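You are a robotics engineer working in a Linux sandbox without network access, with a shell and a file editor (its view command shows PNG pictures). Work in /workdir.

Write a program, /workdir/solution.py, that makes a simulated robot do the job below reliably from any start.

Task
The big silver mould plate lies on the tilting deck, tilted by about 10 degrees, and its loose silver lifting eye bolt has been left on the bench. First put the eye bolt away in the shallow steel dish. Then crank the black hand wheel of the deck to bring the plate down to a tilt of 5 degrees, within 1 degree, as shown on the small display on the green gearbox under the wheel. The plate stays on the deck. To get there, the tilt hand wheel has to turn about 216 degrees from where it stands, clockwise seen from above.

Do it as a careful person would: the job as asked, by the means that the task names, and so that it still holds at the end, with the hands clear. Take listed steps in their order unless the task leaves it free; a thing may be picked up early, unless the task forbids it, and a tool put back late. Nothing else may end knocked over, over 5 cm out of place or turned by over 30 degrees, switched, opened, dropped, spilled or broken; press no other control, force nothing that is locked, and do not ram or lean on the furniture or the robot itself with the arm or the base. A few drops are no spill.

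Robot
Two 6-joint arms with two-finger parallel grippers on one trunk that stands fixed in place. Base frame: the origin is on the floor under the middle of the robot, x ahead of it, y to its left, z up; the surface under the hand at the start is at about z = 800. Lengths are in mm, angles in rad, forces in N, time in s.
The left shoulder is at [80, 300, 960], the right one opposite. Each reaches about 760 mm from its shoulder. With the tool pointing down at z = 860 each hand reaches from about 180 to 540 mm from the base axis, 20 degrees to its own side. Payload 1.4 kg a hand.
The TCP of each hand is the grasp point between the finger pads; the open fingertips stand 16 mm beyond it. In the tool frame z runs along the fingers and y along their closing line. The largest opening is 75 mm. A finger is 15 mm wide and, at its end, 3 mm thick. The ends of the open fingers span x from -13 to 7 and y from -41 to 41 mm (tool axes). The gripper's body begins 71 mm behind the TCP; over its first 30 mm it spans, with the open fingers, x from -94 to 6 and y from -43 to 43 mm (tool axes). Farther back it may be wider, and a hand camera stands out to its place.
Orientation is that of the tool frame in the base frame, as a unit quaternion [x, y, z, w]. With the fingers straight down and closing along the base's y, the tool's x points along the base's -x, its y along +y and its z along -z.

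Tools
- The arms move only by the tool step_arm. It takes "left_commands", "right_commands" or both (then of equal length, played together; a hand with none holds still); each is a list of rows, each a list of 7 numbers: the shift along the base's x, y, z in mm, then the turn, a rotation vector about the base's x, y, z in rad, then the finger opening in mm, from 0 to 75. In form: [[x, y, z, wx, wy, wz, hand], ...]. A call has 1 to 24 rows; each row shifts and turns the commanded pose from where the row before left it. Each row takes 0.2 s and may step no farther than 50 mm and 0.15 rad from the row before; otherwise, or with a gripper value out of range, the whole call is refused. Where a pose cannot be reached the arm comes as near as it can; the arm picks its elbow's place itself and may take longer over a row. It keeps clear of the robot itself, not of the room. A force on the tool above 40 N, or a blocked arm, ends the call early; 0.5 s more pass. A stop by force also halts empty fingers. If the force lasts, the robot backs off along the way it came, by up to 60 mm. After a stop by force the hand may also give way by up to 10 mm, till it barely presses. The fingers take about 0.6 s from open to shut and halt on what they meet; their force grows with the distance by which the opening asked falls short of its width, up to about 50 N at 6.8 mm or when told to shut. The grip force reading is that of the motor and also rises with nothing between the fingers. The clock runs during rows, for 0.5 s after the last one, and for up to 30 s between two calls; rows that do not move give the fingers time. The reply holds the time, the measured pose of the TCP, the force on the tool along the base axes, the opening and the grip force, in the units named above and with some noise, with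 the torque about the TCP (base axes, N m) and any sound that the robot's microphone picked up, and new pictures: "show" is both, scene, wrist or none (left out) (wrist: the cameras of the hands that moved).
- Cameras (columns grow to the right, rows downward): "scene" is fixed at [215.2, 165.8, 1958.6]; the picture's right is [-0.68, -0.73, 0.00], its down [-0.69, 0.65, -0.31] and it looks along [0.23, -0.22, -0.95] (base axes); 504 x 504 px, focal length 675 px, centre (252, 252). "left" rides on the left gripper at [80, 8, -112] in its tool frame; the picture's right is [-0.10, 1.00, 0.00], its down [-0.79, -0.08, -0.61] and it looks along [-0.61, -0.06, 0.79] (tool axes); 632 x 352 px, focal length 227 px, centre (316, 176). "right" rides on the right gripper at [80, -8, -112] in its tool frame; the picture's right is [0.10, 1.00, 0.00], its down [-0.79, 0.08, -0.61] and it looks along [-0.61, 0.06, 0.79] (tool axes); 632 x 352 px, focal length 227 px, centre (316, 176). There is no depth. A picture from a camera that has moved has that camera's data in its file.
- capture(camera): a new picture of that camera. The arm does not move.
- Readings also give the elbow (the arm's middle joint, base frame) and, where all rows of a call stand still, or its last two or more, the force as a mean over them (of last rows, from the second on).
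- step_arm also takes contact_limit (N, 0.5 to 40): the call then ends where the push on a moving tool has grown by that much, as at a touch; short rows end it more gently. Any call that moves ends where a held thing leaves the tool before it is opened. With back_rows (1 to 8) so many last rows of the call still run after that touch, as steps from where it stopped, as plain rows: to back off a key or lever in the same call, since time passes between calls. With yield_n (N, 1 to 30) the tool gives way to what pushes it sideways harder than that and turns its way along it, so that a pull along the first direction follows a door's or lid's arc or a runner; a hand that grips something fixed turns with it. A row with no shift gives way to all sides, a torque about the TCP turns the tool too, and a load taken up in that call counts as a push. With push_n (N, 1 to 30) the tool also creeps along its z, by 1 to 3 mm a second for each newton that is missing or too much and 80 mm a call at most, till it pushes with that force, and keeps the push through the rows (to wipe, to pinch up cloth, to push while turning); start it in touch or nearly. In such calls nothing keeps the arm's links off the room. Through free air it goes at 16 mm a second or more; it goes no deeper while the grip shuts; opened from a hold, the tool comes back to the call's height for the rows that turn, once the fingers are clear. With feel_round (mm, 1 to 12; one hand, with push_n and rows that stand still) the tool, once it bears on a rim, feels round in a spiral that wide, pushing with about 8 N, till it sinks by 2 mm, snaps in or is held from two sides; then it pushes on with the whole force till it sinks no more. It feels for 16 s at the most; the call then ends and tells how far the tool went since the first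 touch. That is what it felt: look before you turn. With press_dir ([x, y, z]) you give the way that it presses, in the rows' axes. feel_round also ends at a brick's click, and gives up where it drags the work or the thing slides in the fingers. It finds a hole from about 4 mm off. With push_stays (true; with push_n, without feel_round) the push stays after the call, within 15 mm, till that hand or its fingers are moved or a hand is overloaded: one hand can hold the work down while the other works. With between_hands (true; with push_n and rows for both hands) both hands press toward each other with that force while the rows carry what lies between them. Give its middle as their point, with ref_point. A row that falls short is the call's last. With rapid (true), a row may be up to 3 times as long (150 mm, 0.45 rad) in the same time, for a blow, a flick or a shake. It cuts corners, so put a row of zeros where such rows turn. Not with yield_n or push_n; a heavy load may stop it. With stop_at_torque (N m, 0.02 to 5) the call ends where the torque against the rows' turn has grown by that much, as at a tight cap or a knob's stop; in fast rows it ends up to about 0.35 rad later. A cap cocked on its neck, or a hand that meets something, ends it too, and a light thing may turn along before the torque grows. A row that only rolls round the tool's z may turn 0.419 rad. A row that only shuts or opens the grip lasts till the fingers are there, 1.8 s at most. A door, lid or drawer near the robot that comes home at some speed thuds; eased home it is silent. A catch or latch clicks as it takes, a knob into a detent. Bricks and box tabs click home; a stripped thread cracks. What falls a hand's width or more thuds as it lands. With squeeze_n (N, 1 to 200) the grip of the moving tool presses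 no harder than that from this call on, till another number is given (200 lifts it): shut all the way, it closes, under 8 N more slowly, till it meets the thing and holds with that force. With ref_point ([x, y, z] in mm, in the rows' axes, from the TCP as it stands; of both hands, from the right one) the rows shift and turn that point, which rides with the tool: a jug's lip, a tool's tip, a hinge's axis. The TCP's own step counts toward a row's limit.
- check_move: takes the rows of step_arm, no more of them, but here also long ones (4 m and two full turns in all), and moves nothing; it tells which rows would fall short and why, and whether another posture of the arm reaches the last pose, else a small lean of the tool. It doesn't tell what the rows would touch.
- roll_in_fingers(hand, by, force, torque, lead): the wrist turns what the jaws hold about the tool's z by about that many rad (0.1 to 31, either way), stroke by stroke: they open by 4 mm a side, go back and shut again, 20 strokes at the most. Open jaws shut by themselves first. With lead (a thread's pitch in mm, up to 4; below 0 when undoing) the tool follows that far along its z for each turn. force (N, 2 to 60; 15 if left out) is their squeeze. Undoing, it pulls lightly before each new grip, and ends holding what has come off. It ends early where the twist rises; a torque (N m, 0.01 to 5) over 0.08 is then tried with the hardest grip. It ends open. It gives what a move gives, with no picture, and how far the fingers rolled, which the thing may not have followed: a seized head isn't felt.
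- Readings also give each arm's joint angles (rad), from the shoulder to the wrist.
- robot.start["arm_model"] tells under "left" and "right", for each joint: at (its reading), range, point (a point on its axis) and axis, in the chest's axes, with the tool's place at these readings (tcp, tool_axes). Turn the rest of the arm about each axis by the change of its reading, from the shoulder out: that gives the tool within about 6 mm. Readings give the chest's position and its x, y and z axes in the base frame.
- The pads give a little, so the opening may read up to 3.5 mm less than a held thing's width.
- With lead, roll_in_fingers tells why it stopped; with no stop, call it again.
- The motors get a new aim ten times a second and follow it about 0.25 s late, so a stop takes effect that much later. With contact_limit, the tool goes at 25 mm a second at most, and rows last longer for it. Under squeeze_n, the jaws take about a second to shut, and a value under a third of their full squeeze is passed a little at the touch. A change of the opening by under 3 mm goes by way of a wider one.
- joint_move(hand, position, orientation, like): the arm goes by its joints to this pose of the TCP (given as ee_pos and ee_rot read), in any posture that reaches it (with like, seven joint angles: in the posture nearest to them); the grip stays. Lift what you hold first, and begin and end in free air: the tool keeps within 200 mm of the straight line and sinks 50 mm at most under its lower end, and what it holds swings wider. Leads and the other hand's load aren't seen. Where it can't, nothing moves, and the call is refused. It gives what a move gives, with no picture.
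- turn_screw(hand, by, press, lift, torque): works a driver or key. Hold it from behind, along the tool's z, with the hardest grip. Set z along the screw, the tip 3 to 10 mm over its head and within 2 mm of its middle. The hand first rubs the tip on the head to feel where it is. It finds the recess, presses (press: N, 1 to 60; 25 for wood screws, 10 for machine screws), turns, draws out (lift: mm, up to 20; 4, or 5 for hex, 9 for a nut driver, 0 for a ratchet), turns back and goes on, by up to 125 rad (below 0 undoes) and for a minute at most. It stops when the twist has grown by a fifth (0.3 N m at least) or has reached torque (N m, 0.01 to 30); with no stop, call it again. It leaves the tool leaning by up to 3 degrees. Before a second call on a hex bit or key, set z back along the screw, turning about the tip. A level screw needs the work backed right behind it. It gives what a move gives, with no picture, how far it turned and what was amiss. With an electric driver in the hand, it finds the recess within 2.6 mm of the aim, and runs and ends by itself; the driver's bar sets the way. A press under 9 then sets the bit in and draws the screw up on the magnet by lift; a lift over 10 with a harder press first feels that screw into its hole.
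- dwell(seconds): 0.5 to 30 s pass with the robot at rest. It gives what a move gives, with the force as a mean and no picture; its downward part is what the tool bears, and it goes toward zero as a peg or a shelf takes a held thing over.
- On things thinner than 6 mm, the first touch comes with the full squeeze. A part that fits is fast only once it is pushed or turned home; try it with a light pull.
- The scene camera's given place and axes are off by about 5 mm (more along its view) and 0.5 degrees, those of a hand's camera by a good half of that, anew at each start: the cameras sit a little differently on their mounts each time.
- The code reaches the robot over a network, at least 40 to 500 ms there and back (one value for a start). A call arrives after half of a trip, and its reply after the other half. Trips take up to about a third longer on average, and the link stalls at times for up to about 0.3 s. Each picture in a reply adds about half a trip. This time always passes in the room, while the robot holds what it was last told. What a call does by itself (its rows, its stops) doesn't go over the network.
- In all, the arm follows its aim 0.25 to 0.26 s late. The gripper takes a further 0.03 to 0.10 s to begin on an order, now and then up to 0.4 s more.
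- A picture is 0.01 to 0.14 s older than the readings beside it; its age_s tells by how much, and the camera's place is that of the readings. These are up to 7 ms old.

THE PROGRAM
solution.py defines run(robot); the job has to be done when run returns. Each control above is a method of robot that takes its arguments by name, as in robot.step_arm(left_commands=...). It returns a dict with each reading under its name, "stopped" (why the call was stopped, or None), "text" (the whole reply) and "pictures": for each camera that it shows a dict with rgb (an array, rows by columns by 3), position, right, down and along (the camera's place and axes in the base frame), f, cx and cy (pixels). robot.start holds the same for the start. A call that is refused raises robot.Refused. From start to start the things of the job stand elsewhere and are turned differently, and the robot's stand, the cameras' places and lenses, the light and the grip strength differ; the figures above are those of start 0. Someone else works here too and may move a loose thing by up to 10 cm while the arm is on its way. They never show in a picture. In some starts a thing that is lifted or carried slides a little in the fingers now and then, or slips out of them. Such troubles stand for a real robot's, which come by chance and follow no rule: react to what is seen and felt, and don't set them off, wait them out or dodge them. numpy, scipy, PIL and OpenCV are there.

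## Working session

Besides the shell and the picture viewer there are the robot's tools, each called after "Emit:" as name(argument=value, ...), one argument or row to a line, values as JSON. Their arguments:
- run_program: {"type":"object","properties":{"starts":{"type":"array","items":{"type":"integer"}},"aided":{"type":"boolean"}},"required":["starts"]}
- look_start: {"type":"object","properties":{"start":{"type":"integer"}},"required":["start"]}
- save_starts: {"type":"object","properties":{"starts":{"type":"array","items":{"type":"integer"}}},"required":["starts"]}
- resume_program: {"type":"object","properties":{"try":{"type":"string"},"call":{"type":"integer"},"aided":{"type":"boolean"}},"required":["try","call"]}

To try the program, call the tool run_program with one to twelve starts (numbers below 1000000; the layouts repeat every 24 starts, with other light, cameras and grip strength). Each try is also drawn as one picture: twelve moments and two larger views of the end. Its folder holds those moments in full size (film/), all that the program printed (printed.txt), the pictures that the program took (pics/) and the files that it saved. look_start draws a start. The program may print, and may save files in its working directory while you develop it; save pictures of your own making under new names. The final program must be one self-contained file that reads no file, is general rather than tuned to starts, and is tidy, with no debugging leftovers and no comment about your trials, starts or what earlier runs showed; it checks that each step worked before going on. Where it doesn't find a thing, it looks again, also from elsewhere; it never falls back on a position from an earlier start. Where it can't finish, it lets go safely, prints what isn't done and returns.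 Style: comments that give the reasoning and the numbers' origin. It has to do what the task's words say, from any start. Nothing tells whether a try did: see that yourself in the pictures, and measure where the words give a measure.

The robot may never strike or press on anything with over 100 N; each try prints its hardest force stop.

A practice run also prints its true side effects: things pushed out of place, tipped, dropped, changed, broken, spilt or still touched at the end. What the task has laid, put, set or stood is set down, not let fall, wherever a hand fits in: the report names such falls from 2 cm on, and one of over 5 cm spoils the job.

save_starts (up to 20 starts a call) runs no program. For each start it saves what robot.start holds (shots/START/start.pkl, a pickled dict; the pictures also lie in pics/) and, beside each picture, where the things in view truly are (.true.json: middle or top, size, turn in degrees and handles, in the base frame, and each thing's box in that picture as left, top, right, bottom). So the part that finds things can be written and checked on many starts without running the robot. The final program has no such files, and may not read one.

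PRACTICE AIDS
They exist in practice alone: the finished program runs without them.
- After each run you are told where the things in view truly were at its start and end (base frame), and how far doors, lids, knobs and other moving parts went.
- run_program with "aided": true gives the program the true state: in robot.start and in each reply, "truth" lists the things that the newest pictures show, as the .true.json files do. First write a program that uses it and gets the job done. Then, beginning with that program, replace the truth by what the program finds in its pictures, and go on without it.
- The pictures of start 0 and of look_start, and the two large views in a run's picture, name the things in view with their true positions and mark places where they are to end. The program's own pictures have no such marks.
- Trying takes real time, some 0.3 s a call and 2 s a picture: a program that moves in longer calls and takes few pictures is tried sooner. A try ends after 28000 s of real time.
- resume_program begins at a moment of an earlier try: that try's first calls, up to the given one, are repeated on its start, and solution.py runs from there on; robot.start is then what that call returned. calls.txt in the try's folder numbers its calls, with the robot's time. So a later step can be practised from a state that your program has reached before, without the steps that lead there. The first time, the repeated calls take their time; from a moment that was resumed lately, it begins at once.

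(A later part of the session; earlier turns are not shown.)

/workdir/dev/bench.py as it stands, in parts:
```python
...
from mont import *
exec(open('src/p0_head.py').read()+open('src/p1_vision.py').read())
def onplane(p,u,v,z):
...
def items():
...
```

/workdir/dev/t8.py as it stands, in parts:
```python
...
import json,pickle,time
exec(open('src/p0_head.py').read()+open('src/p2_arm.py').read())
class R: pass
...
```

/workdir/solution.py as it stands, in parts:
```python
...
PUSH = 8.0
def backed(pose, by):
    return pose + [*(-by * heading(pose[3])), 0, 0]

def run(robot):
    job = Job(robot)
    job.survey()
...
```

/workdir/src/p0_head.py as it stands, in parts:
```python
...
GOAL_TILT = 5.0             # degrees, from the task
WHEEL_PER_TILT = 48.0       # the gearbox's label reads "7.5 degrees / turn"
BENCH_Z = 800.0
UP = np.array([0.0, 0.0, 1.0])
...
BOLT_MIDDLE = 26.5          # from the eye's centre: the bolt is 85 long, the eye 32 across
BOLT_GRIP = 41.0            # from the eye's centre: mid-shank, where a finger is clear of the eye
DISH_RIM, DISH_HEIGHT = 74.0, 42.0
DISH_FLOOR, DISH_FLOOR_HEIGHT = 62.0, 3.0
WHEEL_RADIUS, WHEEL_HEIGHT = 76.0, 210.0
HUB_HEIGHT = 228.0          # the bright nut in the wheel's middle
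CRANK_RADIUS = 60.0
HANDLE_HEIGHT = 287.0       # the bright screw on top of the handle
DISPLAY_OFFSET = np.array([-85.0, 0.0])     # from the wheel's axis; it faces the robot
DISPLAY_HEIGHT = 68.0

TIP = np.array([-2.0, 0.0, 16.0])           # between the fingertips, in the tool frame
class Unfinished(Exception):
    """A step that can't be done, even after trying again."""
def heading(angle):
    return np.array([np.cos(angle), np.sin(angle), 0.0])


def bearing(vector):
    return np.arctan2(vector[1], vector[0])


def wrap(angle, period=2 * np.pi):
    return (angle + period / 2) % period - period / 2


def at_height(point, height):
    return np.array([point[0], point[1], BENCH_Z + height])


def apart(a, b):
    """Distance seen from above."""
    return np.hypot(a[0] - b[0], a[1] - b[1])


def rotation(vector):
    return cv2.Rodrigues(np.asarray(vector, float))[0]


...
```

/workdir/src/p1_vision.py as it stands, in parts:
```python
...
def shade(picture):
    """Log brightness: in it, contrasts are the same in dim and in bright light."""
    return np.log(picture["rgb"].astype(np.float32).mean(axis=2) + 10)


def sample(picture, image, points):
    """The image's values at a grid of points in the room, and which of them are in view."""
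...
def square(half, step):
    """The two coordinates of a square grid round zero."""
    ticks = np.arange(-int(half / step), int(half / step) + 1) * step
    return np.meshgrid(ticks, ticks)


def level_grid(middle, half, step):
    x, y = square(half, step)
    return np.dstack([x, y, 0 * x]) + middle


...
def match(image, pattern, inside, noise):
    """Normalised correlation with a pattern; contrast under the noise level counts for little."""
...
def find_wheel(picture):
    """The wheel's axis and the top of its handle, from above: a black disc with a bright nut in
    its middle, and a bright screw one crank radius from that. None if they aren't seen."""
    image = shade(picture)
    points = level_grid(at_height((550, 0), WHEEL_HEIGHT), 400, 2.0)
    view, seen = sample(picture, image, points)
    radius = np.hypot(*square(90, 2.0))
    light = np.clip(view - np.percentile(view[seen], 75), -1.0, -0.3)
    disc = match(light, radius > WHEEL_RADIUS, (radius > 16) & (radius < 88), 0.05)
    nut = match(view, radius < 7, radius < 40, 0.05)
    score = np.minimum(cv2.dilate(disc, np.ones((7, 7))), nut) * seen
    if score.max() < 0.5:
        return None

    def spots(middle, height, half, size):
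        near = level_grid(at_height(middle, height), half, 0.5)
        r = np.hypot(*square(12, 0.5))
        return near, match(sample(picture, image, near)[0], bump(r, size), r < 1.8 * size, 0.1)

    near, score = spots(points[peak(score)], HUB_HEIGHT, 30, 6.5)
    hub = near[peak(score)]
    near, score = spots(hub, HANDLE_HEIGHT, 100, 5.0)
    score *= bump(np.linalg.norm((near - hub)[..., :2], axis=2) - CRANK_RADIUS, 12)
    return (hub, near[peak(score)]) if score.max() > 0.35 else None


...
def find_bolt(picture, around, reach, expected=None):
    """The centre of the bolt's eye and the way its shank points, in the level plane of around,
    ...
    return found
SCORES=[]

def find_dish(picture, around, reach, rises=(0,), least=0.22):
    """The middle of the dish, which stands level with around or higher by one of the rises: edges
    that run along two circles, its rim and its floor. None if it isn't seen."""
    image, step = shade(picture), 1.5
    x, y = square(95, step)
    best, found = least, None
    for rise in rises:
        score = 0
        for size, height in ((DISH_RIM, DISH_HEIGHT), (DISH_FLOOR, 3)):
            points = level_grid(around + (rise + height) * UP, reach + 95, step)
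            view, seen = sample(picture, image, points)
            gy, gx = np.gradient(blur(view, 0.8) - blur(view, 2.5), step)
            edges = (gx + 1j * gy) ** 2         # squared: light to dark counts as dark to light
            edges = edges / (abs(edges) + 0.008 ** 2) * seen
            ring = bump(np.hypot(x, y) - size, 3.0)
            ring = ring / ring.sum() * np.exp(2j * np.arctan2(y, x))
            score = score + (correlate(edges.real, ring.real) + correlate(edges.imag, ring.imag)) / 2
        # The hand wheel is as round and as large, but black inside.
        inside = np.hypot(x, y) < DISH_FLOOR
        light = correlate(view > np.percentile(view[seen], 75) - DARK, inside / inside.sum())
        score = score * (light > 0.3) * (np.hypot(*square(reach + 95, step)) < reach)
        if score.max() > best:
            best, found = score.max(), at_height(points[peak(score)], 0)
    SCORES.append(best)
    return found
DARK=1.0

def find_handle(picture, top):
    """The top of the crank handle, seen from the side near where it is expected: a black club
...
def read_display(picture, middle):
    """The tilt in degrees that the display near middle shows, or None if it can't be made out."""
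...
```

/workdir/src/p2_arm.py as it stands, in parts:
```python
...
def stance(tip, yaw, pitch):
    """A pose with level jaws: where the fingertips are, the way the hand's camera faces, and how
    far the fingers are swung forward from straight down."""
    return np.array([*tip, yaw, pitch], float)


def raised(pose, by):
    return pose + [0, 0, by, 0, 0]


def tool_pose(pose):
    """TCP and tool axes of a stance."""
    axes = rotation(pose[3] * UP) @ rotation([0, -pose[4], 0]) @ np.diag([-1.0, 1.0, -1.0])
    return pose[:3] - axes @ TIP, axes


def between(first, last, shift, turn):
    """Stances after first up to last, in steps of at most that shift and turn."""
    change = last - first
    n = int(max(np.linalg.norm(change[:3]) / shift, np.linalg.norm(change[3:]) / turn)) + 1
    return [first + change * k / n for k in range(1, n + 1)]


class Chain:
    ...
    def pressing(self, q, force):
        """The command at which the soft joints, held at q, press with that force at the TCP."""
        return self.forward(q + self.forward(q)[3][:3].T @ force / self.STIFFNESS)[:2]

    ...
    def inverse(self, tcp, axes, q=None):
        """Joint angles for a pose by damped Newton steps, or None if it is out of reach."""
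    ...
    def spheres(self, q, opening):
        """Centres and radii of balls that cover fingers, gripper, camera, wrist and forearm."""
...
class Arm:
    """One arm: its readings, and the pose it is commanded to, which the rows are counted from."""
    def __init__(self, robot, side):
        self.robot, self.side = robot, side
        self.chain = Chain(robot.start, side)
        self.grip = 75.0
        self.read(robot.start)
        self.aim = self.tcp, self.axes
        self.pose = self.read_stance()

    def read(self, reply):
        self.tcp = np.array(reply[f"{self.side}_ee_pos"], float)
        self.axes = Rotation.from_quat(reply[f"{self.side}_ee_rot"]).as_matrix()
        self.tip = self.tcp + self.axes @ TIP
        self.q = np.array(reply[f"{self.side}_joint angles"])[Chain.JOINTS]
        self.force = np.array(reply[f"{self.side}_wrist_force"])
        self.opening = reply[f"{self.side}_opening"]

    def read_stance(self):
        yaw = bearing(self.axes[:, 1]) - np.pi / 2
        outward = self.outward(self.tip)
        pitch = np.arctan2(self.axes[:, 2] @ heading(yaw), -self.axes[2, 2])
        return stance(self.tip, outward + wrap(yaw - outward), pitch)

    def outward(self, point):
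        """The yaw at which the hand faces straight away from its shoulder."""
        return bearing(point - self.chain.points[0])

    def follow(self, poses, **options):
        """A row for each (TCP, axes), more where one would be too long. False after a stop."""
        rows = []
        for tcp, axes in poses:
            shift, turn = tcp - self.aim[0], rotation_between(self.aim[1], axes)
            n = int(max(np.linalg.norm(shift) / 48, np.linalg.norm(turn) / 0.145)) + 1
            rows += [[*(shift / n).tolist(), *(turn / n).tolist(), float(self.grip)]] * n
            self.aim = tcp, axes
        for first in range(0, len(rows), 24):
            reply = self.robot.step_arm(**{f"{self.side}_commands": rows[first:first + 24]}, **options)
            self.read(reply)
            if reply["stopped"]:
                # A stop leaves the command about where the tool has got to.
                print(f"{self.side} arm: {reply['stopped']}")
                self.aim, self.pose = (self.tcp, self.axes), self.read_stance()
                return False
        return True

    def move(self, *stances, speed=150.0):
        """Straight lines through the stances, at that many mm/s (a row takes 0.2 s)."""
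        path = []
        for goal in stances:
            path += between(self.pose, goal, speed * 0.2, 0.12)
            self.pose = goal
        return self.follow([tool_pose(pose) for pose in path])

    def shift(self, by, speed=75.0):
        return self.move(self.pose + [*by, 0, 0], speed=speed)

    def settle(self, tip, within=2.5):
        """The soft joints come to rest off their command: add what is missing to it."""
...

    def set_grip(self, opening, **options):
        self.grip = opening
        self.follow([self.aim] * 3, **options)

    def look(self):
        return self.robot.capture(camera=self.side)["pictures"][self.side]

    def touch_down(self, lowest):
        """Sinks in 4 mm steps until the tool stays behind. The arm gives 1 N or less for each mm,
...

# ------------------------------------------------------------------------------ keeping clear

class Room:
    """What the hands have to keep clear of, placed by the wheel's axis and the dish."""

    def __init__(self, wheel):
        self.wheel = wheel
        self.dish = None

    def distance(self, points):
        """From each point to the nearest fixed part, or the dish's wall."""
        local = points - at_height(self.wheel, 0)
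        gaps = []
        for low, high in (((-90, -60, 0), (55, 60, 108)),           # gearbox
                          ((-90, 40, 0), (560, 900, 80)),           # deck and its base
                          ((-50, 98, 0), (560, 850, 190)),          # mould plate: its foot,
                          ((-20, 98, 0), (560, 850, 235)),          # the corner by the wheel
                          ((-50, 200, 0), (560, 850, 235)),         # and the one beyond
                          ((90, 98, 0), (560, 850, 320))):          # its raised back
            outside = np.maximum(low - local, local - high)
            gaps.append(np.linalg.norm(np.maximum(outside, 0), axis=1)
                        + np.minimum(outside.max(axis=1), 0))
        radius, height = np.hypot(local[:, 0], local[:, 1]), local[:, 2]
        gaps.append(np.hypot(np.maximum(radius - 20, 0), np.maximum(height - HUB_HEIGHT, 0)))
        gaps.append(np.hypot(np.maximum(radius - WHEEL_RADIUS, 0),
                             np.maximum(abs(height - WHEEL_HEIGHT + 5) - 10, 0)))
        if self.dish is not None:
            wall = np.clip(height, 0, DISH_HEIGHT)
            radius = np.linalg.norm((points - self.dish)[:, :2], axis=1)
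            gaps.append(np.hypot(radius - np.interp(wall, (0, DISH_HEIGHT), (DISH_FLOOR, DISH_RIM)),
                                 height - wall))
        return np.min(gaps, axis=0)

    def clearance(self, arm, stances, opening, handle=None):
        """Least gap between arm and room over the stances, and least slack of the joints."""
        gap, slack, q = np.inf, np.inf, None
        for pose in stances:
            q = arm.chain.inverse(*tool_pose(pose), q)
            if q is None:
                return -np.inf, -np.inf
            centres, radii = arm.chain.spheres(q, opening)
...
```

```bash
cd /workdir && cp -r src /tmp/src_old && python - <<'E'
import re
p=open('src/p0_head.py').read()
p=p.replace('DISH_FLOOR, DISH_FLOOR_HEIGHT = 62.0, 3.0','DISH_FLOOR, DISH_FLOOR_HEIGHT = 62.0, 14.0  # things lie that high in it')
p=p.replace('DISPLAY_HEIGHT = 68.0','DISPLAY_HEIGHT = 78.0')
p=p.replace('''WHEEL_PER_TILT = 48.0       # the gearbox's label reads "7.5 degrees / turn"
''','''TASK_TURN = np.radians(-216)    # from the task; clockwise from above is negative
WHEEL_PER_TILT = 2 * np.pi / 7.5    # the gearbox's label gives 7.5 degrees of tilt a turn
''')
open('src/p0_head.py','w').write(p)

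p=open('src/p1_vision.py').read()
p=re.sub(r'\n *SCORES\.append\(.*\)','',p).replace('SCORES=[]\n','\n').replace('DARK=1.0\n','\n').replace('- DARK,','- 1.0,')
p=p.replace('''def find_dish(picture, around, reach, rises=(0,), least=0.22):
    """The middle of the dish, which stands level with around or higher by one of the rises: edges
    that run along two circles, its rim and its floor. None if it isn't seen."""
    image, step = shade(picture), 1.5
    x, y = square(95, step)
    best, found = least, None
    for rise in rises:
''','''def find_dish(picture, around, reach):
    """The middle of the dish: edges that run along two circles, its rim and its foot. None if it
    isn't seen."""
    image, step = shade(picture), 1.5
    x, y = square(95, step)
    # Close up, the fingers hide a part of it, and an error in the camera's height changes its size.
    close = picture["position"][2] < BENCH_Z + 500
    best, found = 0.27 if close else 0.35, None
    for rise in range(-24, 17, 8) if close else (0,):
''')
p=p.replace('''    points = level_grid(at_height((550, 0), WHEEL_HEIGHT), 400, 2.0)
    view, seen = sample(picture, image, points)
''','''    points = level_grid(at_height((550, 0), HUB_HEIGHT), 400, 2.0)
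    view, seen = sample(picture, image, points - (HUB_HEIGHT - WHEEL_HEIGHT) * UP)
''').replace('nut = match(view, radius < 7','nut = match(sample(picture, image, points)[0], radius < 7')
open('src/p1_vision.py','w').write(p)

p=open('src/p2_arm.py').read()
p=p[:p.index('# ------------------------------------------------------------------------------ keeping clear')]
p=p.replace('''def tool_pose(pose):''','''def backed(pose, by):
    return pose + [*(-by * heading(pose[3])), 0, 0]


def tool_pose(pose):''')
p=p.replace('''        self.read(robot.start)
        self.aim = self.tcp, self.axes
        self.pose = self.read_stance()
''','''        self.read(robot.start)
        self.start_from_here()
''')
p=p.replace('''    def outward(self, point):''','''    def start_from_here(self):
        self.aim, self.pose = (self.tcp, self.axes), self.read_stance()

    def outward(self, point):''')
p=p.replace('''                # A stop leaves the command about where the tool has got to.
                print(f"{self.side} arm: {reply['stopped']}")
                self.aim, self.pose = (self.tcp, self.axes), self.read_stance()
                return False
''','''                print(f"The {self.side} arm {reply['stopped']}")
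                self.start_from_here()      # a stop sets the command to the measured pose
                return False
''')
p=p.replace('''    def follow(self, poses, **options):''','''    def follow(self, poses):''').replace('24]}, **options)','24]})')
p=p.replace('''    def set_grip(self, opening, **options):
        self.grip = opening
        self.follow([self.aim] * 3, **options)
''','''    def rise_to(self, z):
        return self.tip[2] > z - 10 or self.shift((z - self.tip[2]) * UP)

    def set_grip(self, opening):
        self.grip = opening
        self.follow([self.aim] * 3)
''')
p+='''# ------------------------------------------------------------------------------ keeping clear

class Room:
    """Where the things stand, as far as they have been seen, and how the arms keep clear of them."""

    # Boxes round the fixed parts, from the foot of the wheel's axis.
    BOXES = (((-90, -60, 0), (55, 60, 108)),        # gearbox
             ((-90, 40, 0), (560, 900, 80)),        # deck and its base
             ((-50, 98, 0), (560, 850, 190)),       # mould plate: its foot,
             ((-20, 98, 0), (560, 850, 235)),       # the corner by the wheel,
             ((-50, 200, 0), (560, 850, 235)),      # the one beyond
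             ((90, 98, 0), (560, 850, 320)))        # and its raised back

    def __init__(self):
        self.wheel = self.crank_angle = self.dish = None

    def handle(self, turn=0.0):
        """The top of the crank handle, now or after that turn."""
        return at_height(self.wheel + CRANK_RADIUS * heading(self.crank_angle + turn), HANDLE_HEIGHT)

    def distance(self, points, handle, dish):
        """From each point to the nearest fixed part, and to handle and dish if they are to count."""
        if self.wheel is None:
            return np.full(len(points), 1000.0)
        local = points - at_height(self.wheel, 0)
        height = local[:, 2]
        gaps = []
        for low, high in self.BOXES:
            outside = np.maximum(low - local, local - high)
            gaps.append(np.linalg.norm(np.maximum(outside, 0), axis=1)
                        + np.minimum(outside.max(axis=1), 0))
        cylinders = [(self.wheel, 20, 0, HUB_HEIGHT),
                     (self.wheel, WHEEL_RADIUS, WHEEL_HEIGHT - 15, WHEEL_HEIGHT + 5)]
        if handle:
            cylinders.append((self.handle(), 11, WHEEL_HEIGHT, HANDLE_HEIGHT + 10))
        for axis, radius, low, high in cylinders:
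            gaps.append(np.hypot(np.maximum(apart(points.T, axis) - radius, 0),
                                 height - np.clip(height, low, high)))
        if dish and self.dish is not None:
            wall = np.clip(height, 0, DISH_HEIGHT)
            radius = np.interp(wall, (0, DISH_HEIGHT), (DISH_FLOOR, DISH_RIM))
            gaps.append(np.hypot(apart(points.T, self.dish) - radius, height - wall))
        return np.min(gaps, axis=0)

    def clearance(self, arm, stances, opening, handle=True, dish=True):
        """Least gap between arm and room over the stances, and least slack of the joints."""
        gap, slack, q = np.inf, np.inf, None
        for pose in stances:
            q = arm.chain.inverse(*tool_pose(pose), q)
            if q is None:
                return -np.inf, -np.inf
            centres, radii = arm.chain.spheres(q, opening)
            gap = min(gap, (self.distance(centres, handle, dish) - radii).min())
            slack = min(slack, arm.chain.slack(q))
        return gap, slack

    def risk(self, arm, stances, opening, handle=True):
        """Zero with 25 mm of room (the scene camera's error) and 0.3 rad of joint travel to spare.
        A mm short counts 1, and 4 once it gets tight; a sure collision is out of the question."""
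        gap, slack = self.clearance(arm, stances, opening, handle)
        if gap < -8:
            return np.inf
        return max(25 - gap, 0) + 3 * max(8 - gap, 0) + 80 * max(0.3 - slack, 0)

    def route(self, arm, goal):
        """The corners of the first of some simple ways that keeps clear, else of the clearest; None
        if all collide. The dish doesn't count: the hands travel above its rim."""
        start = arm.pose
        middle = (start + goal) / 2
        middle[2] = max(start[2], goal[2])
        back = np.r_[-heading(arm.outward(middle[:3])), 0, 0]
        routes = [[], [middle], [np.r_[start[:2], middle[2], start[3:]], middle],
                  [np.r_[start[:2], middle[2], goal[3:]]], [np.r_[goal[:2], middle[2], start[3:]]]]
        routes += [[middle + [-by, 0, 0, 0, 0]] for by in (50, 110)]
        routes += [[raised(start + by * back, lift), raised(goal + by * back, lift)]
                   for by, lift in ((50, 0), (0, 50), (100, 30))]
        enough = min(25, self.clearance(arm, [start, goal], arm.grip, dish=False)[0] - 3)
        best, choice = min(enough, 0), None
        for route in routes:
            corners = [start, *route, goal]
            path = [pose for a, b in zip(corners, corners[1:]) for pose in between(a, b, 25, 0.2)]
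            gap, _ = self.clearance(arm, path, arm.grip, dish=False)
            if gap >= best:
                best, choice = gap, corners[1:]
            if gap >= enough:
                break
        return choice

    def travel(self, arm, goal):
        route = self.route(arm, goal)
        return route is not None and arm.move(*route)
'''
open('src/p2_arm.py','w').write(p)
E
cat > src/p3_job.py <<'E'


# ------------------------------------------------------------------------------ looking around

class Station:
    """The robot at the bench: both arms and what is known of the room."""

    def __init__(self, robot):
        self.robot = robot
        self.arms = self.left, self.right = Arm(robot, "left"), Arm(robot, "right")
        self.room = Room()

    def scene(self):
        return self.robot.capture(camera="scene")["pictures"]["scene"]

    def park(self, arm, swing=0.0):
        """Draws a hand in toward its shoulder, clear of the work and of the scene camera's view."""
        yaw = (0.3 + swing) * (1 if arm is self.left else -1)
        rest = stance(at_height(arm.chain.points[0] + 240 * heading(yaw), 130), yaw, 0.0)
        for _ in range(3):
            if np.allclose(arm.pose, rest) or self.room.travel(arm, rest):
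                return
        raise Unfinished(f"the {arm.side} hand can't be drawn back")

    def views(self, spots):
        """Pictures for a search, each with the middle of the bench that it shows: from the scene
        camera, again with the arms elsewhere, then from the right hand held over each spot."""
        for swing in (0.0, 0.5):
            for arm in self.arms:
                self.park(arm, swing)
            yield self.scene(), at_height((480, -130), 0), 400
        for spot in spots:
            pose = stance(spot, self.right.outward(spot), 0.2)
            if self.room.risk(self.right, [pose], 75) < 20 and self.room.travel(self.right, pose):
                yield self.right.look(), at_height(spot + 40 * heading(pose[3]), 0), 220

    def locate_wheel(self):
        # Held higher than the handle, the hand is safe before anything has been found.
        spots = [at_height((380, y), HANDLE_HEIGHT + 60) for y in (-150, -30)]
        for picture, _, _ in self.views(spots):
            seen = find_wheel(picture)
            if seen:
                self.room.wheel, self.room.crank_angle = seen[0], bearing(seen[1] - seen[0])
                return
        raise Unfinished("the hand wheel is nowhere to be seen")


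# -------------------------------------------------------------------------------- the eye bolt

class BoltStep:
    """Puts the eye bolt into the dish, with the right hand: the deck fills the bench on the left."""

    LOOK, HOVER = 64.0, 24.0    # fingertips over the bench at the first and last look from above
    CARRY = DISH_HEIGHT + 13    # clear of the rim, yet with little way to fall
    OPENING = 36.0              # 14 mm to spare on each side of the shank
    RELEASE = 24.0              # frees the shank without sweeping into the dish's wall
    SHANK = 3.0, 12.0           # openings that mean the 8 mm shank is between the soft pads

    def __init__(self, station):
        self.station, self.room, self.arm = station, station.room, station.right
        self.bolt = None        # its eye and the way its shank points, as last seen or laid down

    def run(self):
        for attempts_left in reversed(range(9)):
            self.locate()
            # Lying in the dish, its middle can't get 50 mm off centre; outside, it is 70 at least.
            if apart(self.middle(), self.room.dish) < 60:
                return
            if attempts_left:
                try:
                    if self.pick():
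                        self.place()
                finally:
                    self.let_go()
        raise Unfinished("the eye bolt could not be picked up and carried")

    def middle(self):
        return self.bolt[0] + BOLT_MIDDLE * heading(self.bolt[1])

    def holds(self):
        return self.arm.grip == 0 and self.SHANK[0] < self.arm.opening < self.SHANK[1]

    def locate(self):
        """Finds dish and bolt afresh: either may have been moved."""
        spots = [at_height(self.room.wheel[:2] + offset, 110) for offset in
                 ((-130, -240), (-270, -130), (-230, 0), (-40, -340), (-270, -330))]
        if self.room.dish is not None:
            spots.insert(0, at_height(self.room.dish, 110))
        dish = bolt = None
        for picture, around, reach in self.station.views(spots):
            dish = find_dish(picture, around, reach) if dish is None else dish
            bolt = bolt or find_bolt(picture, around + 5 * UP, reach, self.bolt)
            if bolt and dish is not None:
                self.bolt, self.room.dish = bolt, dish
                return
        raise Unfinished(f"the {'dish' if bolt else 'eye bolt'} is nowhere to be seen")

    def plan_placing(self, pitch, ahead=0.0, yaw_now=None):
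        """Cost and stance that lay a bolt in the dish whose middle is that far ahead of the
        fingertips. Tipping the bolt costs most, then missing the centre, then turning the hand."""
        arm, dish = self.arm, self.room.dish
        outward, away = arm.outward(dish), heading(bearing(dish - self.room.wheel))
        yaw_now = outward if yaw_now is None else yaw_now
        options = [(50 * abs(tip) + 0.5 * aside + 4 * abs(outward + swing - yaw_now) + 3 * abs(swing),
                    outward + swing, tip, aside)
                   for swing in (0, -0.4, 0.4, -0.8, 0.8, 1.2)
                   for tip in (0, 0.15, 0.3, -0.15) for aside in (0, 10)]
        best, choice = np.inf, None
        for cost, yaw, tip, aside in sorted(options):
            if cost >= best:
                break
            spot = at_height(dish + aside * away - ahead * heading(yaw), DISH_FLOOR_HEIGHT)
            pose = stance(spot, yaw, pitch + tip)
            cost += self.room.risk(arm, [pose, raised(pose, 50)], self.RELEASE)
            if cost < best:
                best, choice = cost, pose
        return best, choice

    def plan_grasp(self):
        """A stance astride the shank, at a pitch that also suits the dish; None if there is none.
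        The jaws turn a bolt straight that lies askew by 0.3 rad."""
        arm, (eye, along) = self.arm, self.bolt
        spot = at_height(eye + BOLT_GRIP * heading(along), 0)
        outward = arm.outward(spot)
        best, choice = np.inf, None
        for pitch in (0.35, 0.2, 0.5, 0.05, 0.63):
            later = self.plan_placing(pitch)[0] + 15 * abs(pitch - 0.3)
            for flip, skew in itertools.product((0, np.pi), (0, -0.3, 0.3)):
                swing = wrap(along + flip + skew - outward)
                cost = later + 2 * abs(swing) + 25 * abs(skew)
                if cost < best and abs(swing) < 2.1:
                    pose = stance(spot, outward + swing, pitch)
                    cost += self.room.risk(arm, [pose, raised(pose, self.LOOK)], self.OPENING)
                    if cost < best:
                        best, choice = cost, pose
        return choice

    def pick(self):
        """Closes in and looks by turns, since the bolt may be moved meanwhile, till the fingertips
        stand on the bench astride the shank; then shuts them. True if the bolt is held."""
        arm = self.arm
        arm.grip = self.OPENING
        bench, plan, planned_along, height = BENCH_Z, None, 0.0, self.LOOK
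        for _ in range(14):
            eye, along = self.bolt
            spot, turned = eye + BOLT_GRIP * heading(along), wrap(along - planned_along)
            if plan is None or apart(spot, plan) > 30 or abs(turned) > 0.3:
                plan, planned_along, height = self.plan_grasp(), along, self.LOOK
                if plan is None:
                    raise Unfinished("the eye bolt lies where the hand can't get at it")
                arrived = arm.rise_to(bench + height) and self.room.travel(arm, raised(plan, height))
            else:
                # Sideways only 12 mm up, where the fingertips pass over the bolt.
                target = np.r_[spot[:2], bench + max(height, 12)]
                arrived = (arm.rise_to(bench + 18)
                           and arm.move(stance(arm.pose[:3] + target - arm.tip, plan[3] + turned, plan[4]),
                                        speed=75)
                           and arm.settle(target))
                if arrived and height == 0:
                    arrived = arm.touch_down(BENCH_Z - 20)
                    bench = arm.tip[2]
            if not arrived:
                return False
            seen = find_bolt(arm.look(), np.r_[arm.tip[:2], bench + 5], 160, self.bolt)
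            if seen is None:
                if height > 0:
                    return False
                break           # the fingers may hide it now: shutting them will tell
            self.bolt = eye, along = seen
            miss = rotation(-along * UP) @ (eye - arm.tip) + [BOLT_GRIP, 0, 0]
            if height == 0 and abs(miss[0]) < 9 and abs(miss[1]) < 8:
                break
            height = self.HOVER if height == self.LOOK or apart(miss, (0, 0)) > 18 else 0
        else:
            return False
        arm.set_grip(0)
        return self.holds()

    def carry(self, goal):
        """Up to the goal's height and over to it in short legs, each of which makes up for what the
        arm has sagged or risen. False if the bolt is lost or something is in the way."""
        arm = self.arm
        above = np.r_[arm.tip[:2], goal[2]]
        if not (arm.shift(above - arm.tip) and arm.settle(above, 4) and self.holds()):
            return False
        corners = self.room.route(arm, goal)
        if corners is None:
            return False
        for first, last in zip([arm.read_stance(), *corners], corners):
            level = first[2]
            for leg in between(first, last, 70, 0.4):
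                if not (arm.move(raised(leg, arm.pose[2] - arm.tip[2]), speed=120) and self.holds()):
                    return False
        return arm.settle(goal[:3], 4) and self.holds()

    def place(self):
        """Carries the bolt over the dish, makes sure that the dish is still there, and lowers the
        bolt till it rests on the floor."""
        arm = self.arm
        picked = arm.read_stance()
        bench = picked[2]
        ahead = (self.middle() - arm.tip) @ heading(picked[3])
        flip = np.pi * (np.cos(self.bolt[1] - picked[3]) < 0)
        checked_from_above = False
        for _ in range(8):
            plan = self.plan_placing(picked[4], ahead, arm.pose[3])[1]
            if plan is None:
                raise Unfinished("the dish stands where the hand can't get at it")
            floor = bench + DISH_FLOOR_HEIGHT
            # Tipped, the bolt's end hangs lower: it lies up to 60 mm from the fingers.
            plan[2] = bench + self.CARRY + 60 * abs(plan[4] - picked[4])
            if not self.carry(plan):
                return
            dish = find_dish(arm.look(), np.r_[self.room.dish[:2], bench], 130)
            if dish is None and not checked_from_above:
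                # Back to where it came from, so that the scene camera has a free view.
                if not self.carry(raised(picked, self.CARRY)):
                    return
                dish = find_dish(self.station.scene(), self.room.dish, 150)
                if dish is None:
                    return
                self.room.dish, checked_from_above = dish, True
            elif dish is not None and apart(dish, self.room.dish) > 8:
                self.room.dish = dish
            elif not (arm.touch_down(bench - 20) and self.holds()):
                return
            elif arm.tip[2] < (floor + bench + DISH_HEIGHT) / 2:     # on the floor, not on the rim
                along = arm.pose[3] + flip
                self.bolt = arm.tip + ahead * heading(arm.pose[3]) - BOLT_MIDDLE * heading(along), along
                arm.set_grip(self.RELEASE)
                return
            else:
                checked_from_above = False

    def let_go(self):
        """Opens the hand, but only once a bolt that it still holds rests on something; lifts it."""
        arm = self.arm
        if arm.grip == 0:
            if arm.opening > self.SHANK[0]:
                arm.touch_down(BENCH_Z - 20)
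            arm.set_grip(self.RELEASE)
        arm.rise_to(BENCH_Z + self.LOOK + 15)


# ----------------------------------------------------------------------------------- the wheel

class WheelStep:
    """Cranks the deck to the goal tilt. The handle doesn't spin freely on its pin, so the hand that
    grips it has to turn with the wheel; that takes several strokes, with a new grip for each."""

    PUSH = 8.0                  # given ahead of the 13 N that the wheel takes, so the arm lags little
    GRIP_BELOW = 22.0           # the handle is thickest that far below its top
    THICKNESS = 14.0, 28.0      # openings that mean the 22 mm handle is between the pads
    BACK_OFF = 60.0             # takes the fingers out of the handle's circle

    def __init__(self, station):
        self.station, self.room = station, station.room

    def run(self):
        reckoned = GOAL_TILT - TASK_TURN / WHEEL_PER_TILT
        for corrections_left in reversed(range(4)):
            shown = self.read_tilt(reckoned)
            tilt = reckoned if shown is None else shown
            if abs(tilt - GOAL_TILT) <= 0.5 or not corrections_left:    # half of what is allowed
                break
            reckoned = tilt + self.crank((GOAL_TILT - tilt) * WHEEL_PER_TILT) / WHEEL_PER_TILT
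        if abs(tilt - GOAL_TILT) >= 1:
            raise Unfinished(f"the deck stands at {tilt:.1f} degrees")
        if shown is None:
            print(f"The display can't be read; by the wheel's turn the tilt is {tilt:.1f} degrees.")
        else:
            print(f"The display shows {shown:.1f} degrees.")

    def read_tilt(self, expected):
        """What the display shows to the left hand's camera, or None. A reading is believed if it is
        about what was expected, or if it comes from two places alike."""
        arm, readings = self.station.left, []
        self.station.park(self.station.right)
        display = at_height(self.room.wheel[:2] + DISPLAY_OFFSET, DISPLAY_HEIGHT)
        for offset, yaw in (((-55, 10, 68), -0.2), ((-75, -15, 75), 0.0), ((-50, 30, 55), -0.4)):
            if self.room.travel(arm, stance(display + offset, yaw, 0.7)):
                reading = read_display(arm.look(), display)
                if reading is not None and (abs(reading - expected) < 0.6 or reading in readings):
                    return reading
                readings.append(reading)
        return None

    def crank(self, turn):
        """Turns the wheel by that angle, to within 0.15 rad (0.2 degrees of tilt), and returns how
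        far it has gone."""
        done, push, failed, busy = 0.0, self.PUSH, [], self.station.left
        while (turn - done) * np.sign(turn) > 0.15:
            if len(failed) == 6:
                raise Unfinished(f"the hand wheel lacks {np.degrees(abs(turn - done)):.0f} degrees")
            arm, plan, span = self.plan_stroke(turn - done, busy, failed)
            if arm is not busy:
                self.station.park(busy)
                busy = arm
            try:
                top = self.take_handle(arm, plan)
                felt = 0.0 if top is None else self.stroke(arm, span, top, push)
            finally:
                self.let_go(arm)
            moved = self.measure_turn(arm, felt)
            done += moved
            if moved / span < 0.5:
                failed.append((arm, plan))
                if top is not None:
                    push = min(push + 6, 20)
        return done

    def holding(self, turn, yaw, pitch):
        """The stance that has the handle, after that turn, 5 mm deeper than the pads' middle."""
        fingers = np.sin(pitch) * heading(yaw) - np.cos(pitch) * UP
        return stance(self.room.handle(turn) - self.GRIP_BELOW * UP + (TIP[2] + 5) * fingers, yaw, pitch)

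    def plan_stroke(self, turn, busy, failed):
        """Arm, first stance and angle of the next stroke: as long and as clear of the deck as can
        be, with the wrist turned by 0.8 rad at most, and unlike those that have failed."""
        room = self.room
        steps = np.linspace(0, turn, int(abs(turn) / 0.15) + 2)[1:]
        best, choice = np.inf, None
        for arm, pitch, swing in itertools.product(self.station.arms, (0.96, 1.12, 1.27),
                                                   np.arange(-0.75, 0.8, 0.15)):
            first = self.holding(0, arm.outward(room.handle()) + swing, pitch)
            risk = room.risk(arm, [backed(first, by) for by in (0, 55, 110)], 75, handle=False)
            tried = sum(other is arm and abs(pose[3] - first[3]) < 0.25 for other, pose in failed)
            for step in steps:
                pose = self.holding(step, first[3] + step, pitch)
                if risk - 25 >= best or abs(pose[3] - arm.outward(pose[:3])) > 0.8:
                    break
                risk = max(risk, room.risk(arm, [pose, backed(pose, self.BACK_OFF)], 75, handle=False))
                cost = (risk - 12 * abs(step) - 4 * (step == turn) + abs(swing + step / 2)
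                        + 3 * (arm is not busy) + 12 * tried)
                if cost < best and (abs(step) > 0.45 or step == turn):
                    best, choice = cost, (arm, first, step)
        if choice is None:
            raise Unfinished("the crank handle is out of reach")
        return choice

    def take_handle(self, arm, plan):
        """Closes in on the handle in two steps, with a look before each, and grips it. Returns its
        top as the arm's readings place it, or None if it isn't held."""
        top = self.room.handle()
        hold = plan[:3] - top
        arm.grip = 75.0
        if not self.room.travel(arm, backed(plan, 110)):
            return None
        for gap in (55, 0):
            top = find_handle(arm.look(), top)
            if top is None:
                return None
            target = top + hold - gap * heading(plan[3])
            if not (arm.shift(target - arm.tip) and arm.settle(target, 4)):
                return None
        arm.set_grip(0)
        return top if self.THICKNESS[0] < arm.opening < self.THICKNESS[1] else None

    def stroke(self, arm, turn, top, push):
        """Swings the hand about the wheel's axis as if it were a part of the wheel, and returns how
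        far the handle has come round by the arm's readings."""
        angle = self.room.crank_angle
        tcp, axes, q = arm.tcp, arm.axes, arm.q
        held = axes.T @ (top - self.GRIP_BELOW * UP - tcp) * [1, 0, 1]      # the jaws centre it
        centre = tcp + axes @ held - CRANK_RADIUS * heading(angle)
        steps = np.linspace(0, turn, int(abs(turn) / 0.08) + 2)            # 24 mm/s at the handle
        poses = []
        for step, share in [(0, 0.5), *((step, 1) for step in steps), (turn, 0.5), (turn, 0)]:
            turned = rotation(step * UP)
            q = arm.chain.inverse(centre + turned @ (tcp - centre), turned @ axes, q)
            if q is None:
                break
            way = heading(angle + step + np.sign(turn) * np.pi / 2)
            poses.append(arm.chain.pressing(q, share * push * way))
        arm.follow(poses)
        arm.pose = arm.read_stance()
        arm.follow([tool_pose(arm.pose)])       # unloaded, the hand won't jump as it opens
        return turn + wrap(bearing(arm.tcp + arm.axes @ held - centre) - angle - turn)

    def let_go(self, arm):
        if arm.grip == 0:
            arm.set_grip(75.0)
        if apart(arm.tip, self.room.wheel) < CRANK_RADIUS + 40 and arm.tip[2] > BENCH_Z + WHEEL_HEIGHT:
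            arm.move(backed(arm.pose, self.BACK_OFF), speed=100)

    def measure_turn(self, arm, felt):
        """How far the wheel has really turned. The scene camera tells it to a few degrees, better
        than the arm, whose readings are the last resort."""
        for swing in (0.0, 0.5, None):
            seen = find_wheel(self.station.scene())
            if seen and apart(seen[0], self.room.wheel) < 15:
                moved = wrap(bearing(seen[1] - seen[0]) - self.room.crank_angle)
                if abs(moved - felt) < 0.4 or swing != 0:       # a surprise needs a free view
                    break
            if swing is None:
                moved = felt
            else:
                self.room.crank_angle += felt
                self.station.park(arm, swing)
                self.room.crank_angle -= felt
        self.room.crank_angle += moved
        return moved


def run(robot):
    station = Station(robot)
    bolt, wheel = BoltStep(station), WheelStep(station)
    to_do = ["put the eye bolt into the dish", "crank the deck to 5 degrees"]
    try:
        station.locate_wheel()
        bolt.run()
        print("The eye bolt lies in the dish.")
        to_do.pop(0)
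        wheel.run()
        to_do = ["make sure that the eye bolt is still in the dish"]
        bolt.run()
    except (Unfinished, robot.Refused) as trouble:
        print(f"Not done: {', then '.join(to_do)}; {trouble}.")
        for arm in station.arms:
            try:
                station.park(arm)
            except (Unfinished, robot.Refused):
                print(f"The {arm.side} hand stays where it is, open.")
E
cat > dev/build.sh <<'E'
cd /workdir; cat src/p0_head.py src/p1_vision.py src/p2_arm.py src/p3_job.py "$@" > solution.py
if [ -n "$1" ]; then sed -i 's/^    return found$/    SCORES.append(best); return found/; s/^        if first < 0.75 or/        SCORES.append((round(float(best),2),round(float(first),2),round(float(first-second),2)))\n&/' solution.py; fi
E
cat > dev/wrap.py <<'E'

# ---- practice only: trace, and keep every reply that has a picture
import pickle as _pk, sys as _sys
np.set_printoptions(precision=1,suppress=True,linewidth=170)
SCORES=[]; _T={'clock':0,'truth':None}; TRACE=open('trace.txt','w')
def _p(*a): print(f"{_T['clock']:6.1f}",*a,file=TRACE,flush=True)
def _f(x):
    if isinstance(x,(tuple,list)): return '('+' '.join(map(_f,x))+')'
    if isinstance(x,Arm): return x.side
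    if isinstance(x,(float,np.floating)): return f'{x:.2f}'
    return str(x)
def _true(n,k):
    t=[t for t in _T['truth'] or [] if t['name']==n]
    return _f([t[0].get(x) for x in k]) if t else ''
def _trace(name,tn,keys):
    g=globals()[name]
    def f(p,*a,**k):
        SCORES.clear(); r=g(p,*a,**k)
        _p('   ',name,'scene' if p['position'][2]>1500 else 'hand',_f(r),'score',_f(SCORES),'true',_true(tn,keys)); return r
    globals()[name]=f
_trace('find_bolt','eye bolt',('centre','yaw')); _trace('find_dish','steel parts dish',('centre',)); _trace('find_wheel','tilt hand wheel',('now',))
_trace('find_handle','',()); _trace('read_display','tilt hand wheel',('now',))
def _meth(c,name,extra=lambda s,a:''):
    g=getattr(c,name)
    def f(s,*a,**k):
        r=g(s,*a,**k); _p(name,_f(r),extra(s,a)); return r
    setattr(c,name,f)
_meth(BoltStep,'plan_grasp'); _meth(BoltStep,'pick',lambda s,a:_f([s.arm.opening,s.arm.tip])); _meth(BoltStep,'carry',lambda s,a:_f([a[0],s.arm.tip,s.arm.opening]))
_meth(Arm,'touch_down',lambda s,a:_f([s.tip,s.force])); _meth(WheelStep,'plan_stroke'); _meth(WheelStep,'take_handle',lambda s,a:_f(a[0].opening))
_meth(WheelStep,'stroke',lambda s,a:_f([a[1],a[3],a[0].force])); _meth(WheelStep,'measure_turn')
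_run=run
def run(robot):
    log=[('start',robot.start,{})]; steps=[]
    class W:
        def __getattr__(s,k): return getattr(robot,k)
        def step_arm(s,**k):
            r=robot.step_arm(**k); _T['clock']=r['clock']; side=list(k)[0][:-9]
            f=_sys._getframe(1); names=[]
            while f: names.append(f.f_code.co_name); f=f.f_back
            steps.append((r['clock'],side,names[:6],r[side+'_ee_pos'],r[side+'_ee_rot'],r[side+'_wrist_force'],r[side+'_opening'],r['stopped']))
            if r['stopped']: _p('STOP',side,r['stopped'],names[1:5],r[side+'_ee_pos'],r[side+'_wrist_force'])
            return r
        def capture(s,**k):
            r=robot.capture(**k); f=_sys._getframe(2); _T['truth']=r.get('truth'); _T['clock']=r.get('clock',_T['clock'])
            log.append((f.f_code.co_name,r,{a:b for a,b in f.f_locals.items() if isinstance(b,(int,float,np.ndarray))})); return r
    try: _run(W())
    finally: _pk.dump(log,open('log.pkl','wb')); _pk.dump(steps,open('steps.pkl','wb'))
E
sh dev/build.sh && python - <<'E'
import sys,json,pickle; sys.path.insert(0,'/workdir')
from solution import *
bad=0; E=[]
for s in range(84):
    p=pickle.load(open(f'shots/{s}/start.pkl','rb'))['pictures']['scene']
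    t={x['name']:x for x in json.load(open(f'shots/{s}/pics/000_scene.true.json'))['things']}
    w=find_wheel(p); d=find_dish(p,at_height((480,-130),0),400); b=find_bolt(p,at_height((480,-130),5),400)
    e=[w and apart(w[0],t['tilt hand wheel']['pivot']), w and np.degrees(wrap(bearing(w[1]-w[0])-np.radians(455.7-540))), None if d is None else apart(d,t['steel parts dish']['centre']), b and apart(b[0]+26.5*heading(b[1]),t['eye bolt']['centre'])]
    if None in e or max(e)>30 or abs(e[1])>4: print(s,e)
    else: E.append(e)
print(np.abs(E).max(0))
E
```

```text
13 [np.float64(12.349089035228468), np.float64(0.10672690553157489), None, np.float64(16.497608086620275)]
37 [np.float64(9.219544457292887), np.float64(-1.8539699099526041), None, np.float64(11.88992269033603)]
61 [np.float64(13.601470508735444), np.float64(-1.4108466711809795), None, np.float64(13.336923542530021)]
[18.35755975  2.78916217 24.         21.04614354]
```

```bash
cd /workdir && sh dev/build.sh dev/wrap.py && python -c "import solution"
```

```text
(no output)
```

Emit:
run_program(
  starts=[0,6,13,17],
  aided=true,
)

```text
start 0: the program ran to its end; ended at 177 s after 144 calls; force stops 0; side effects: none; picture: runs/019_start0/film.png
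truly, at the start (base frame, mm): eye bolt middle [334.0, -109.0, 804.0], turned -83.0 degrees; steel parts dish middle [587.0, -233.0, 821.0], turned -14.0 degrees; tilt hand wheel middle [546.0, 55.0, 1021.0], turned to 455.7 degrees (shut 0.0, open 2160.0); tilting deck middle [769.0, 530.0, 889.0], turned to 9.5 degrees (shut 0.0, open 45.0)
truly, at the end (base frame, mm): eye bolt middle [597.0, -225.0, 818.0], turned -150.0 degrees; steel parts dish middle [587.0, -233.0, 821.0], turned -14.0 degrees; tilt hand wheel middle [550.0, 74.0, 1021.0], turned to 239.2 degrees (shut 0.0, open 2160.0)
truly, parts that move: tilt hand wheel turns from 0 (shut) to 2160 (open) degrees: 455.7 at the start, 239.2 to 455.7 on the way, 239.2 at the end; tilting deck turns from 0 (shut) to 45 (open) degrees: 9.5 at the start, 9.5 to 9.5 on the way, 9.5 at the end
The right arm stopped in row 1 (right hand): the held thing left the tool; the commanded pose is now the measured one
The right arm stopped in row 1 (right hand): the held thing left the tool; the commanded pose is now the measured one
The eye bolt lies in the dish.
The display shows 5.0 degrees.

start 6: the program ran to its end; ended at 147 s after 106 calls; force stops 0; side effects: none; picture: runs/019_start6/film.png
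truly, at the start (base frame, mm): eye bolt middle [282.0, -63.0, 804.0], turned -4.0 degrees; steel parts dish middle [425.0, -65.0, 821.0], turned 95.0 degrees; tilt hand wheel middle [596.0, 55.0, 1021.0], turned to 455.7 degrees (shut 0.0, open 2160.0)
truly, at the end (base frame, mm): eye bolt middle [439.0, -56.0, 818.0], turned 18.0 degrees; steel parts dish middle [425.0, -65.0, 821.0], turned 95.0 degrees; tilt hand wheel middle [600.0, 74.0, 1021.0], turned to 239.6 degrees (shut 0.0, open 2160.0)
truly, parts that move: tilt hand wheel turns from 0 (shut) to 2160 (open) degrees: 455.7 at the start, 239.6 to 455.7 on the way, 239.6 at the end
The eye bolt lies in the dish.
The display shows 5.0 degrees.

start 13: the program ran to its end; ended at 154 s after 111 calls; force stops 0; side effects: none; picture: runs/019_start13/film.png
truly, at the start (base frame, mm): eye bolt middle [354.0, -190.0, 804.0], turned -119.0 degrees; steel parts dish middle [520.0, -290.0, 821.0], turned -133.0 degrees; tilt hand wheel middle [596.0, 5.0, 1021.0], turned to 455.7 degrees (shut 0.0, open 2160.0)
truly, at the end (base frame, mm): eye bolt middle [531.0, -285.0, 818.0], turned -134.0 degrees; steel parts dish middle [520.0, -290.0, 821.0], turned -133.0 degrees; tilt hand wheel middle [599.0, 24.0, 1021.0], turned to 246.5 degrees (shut 0.0, open 2160.0)
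truly, parts that move: tilt hand wheel turns from 0 (shut) to 2160 (open) degrees: 455.7 at the start, 246.5 to 455.7 on the way, 246.5 at the end
The right arm stopped in row 1 (right hand): the held thing left the tool; the commanded pose is now the measured one
The eye bolt lies in the dish.
The display shows 5.1 degrees.

start 17: the program ran to its end; ended at 152 s after 114 calls; force stops 0; side effects: none; picture: runs/019_start17/film.png
truly, at the start (base frame, mm): eye bolt middle [385.0, 49.0, 804.0], turned -64.0 degrees; steel parts dish middle [399.0, -129.0, 821.0], turned -107.0 degrees; tilt hand wheel middle [596.0, 105.0, 1021.0], turned to 455.7 degrees (shut 0.0, open 2160.0)
truly, at the end (base frame, mm): eye bolt middle [401.0, -128.0, 818.0], turned -84.0 degrees; steel parts dish middle [399.0, -129.0, 821.0], turned -107.0 degrees; tilt hand wheel middle [601.0, 123.0, 1021.0], turned to 236.5 degrees (shut 0.0, open 2160.0)
truly, parts that move: tilt hand wheel turns from 0 (shut) to 2160 (open) degrees: 455.7 at the start, 236.5 to 455.7 on the way, 236.5 at the end
The eye bolt lies in the dish.
The display shows 4.9 degrees.
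```

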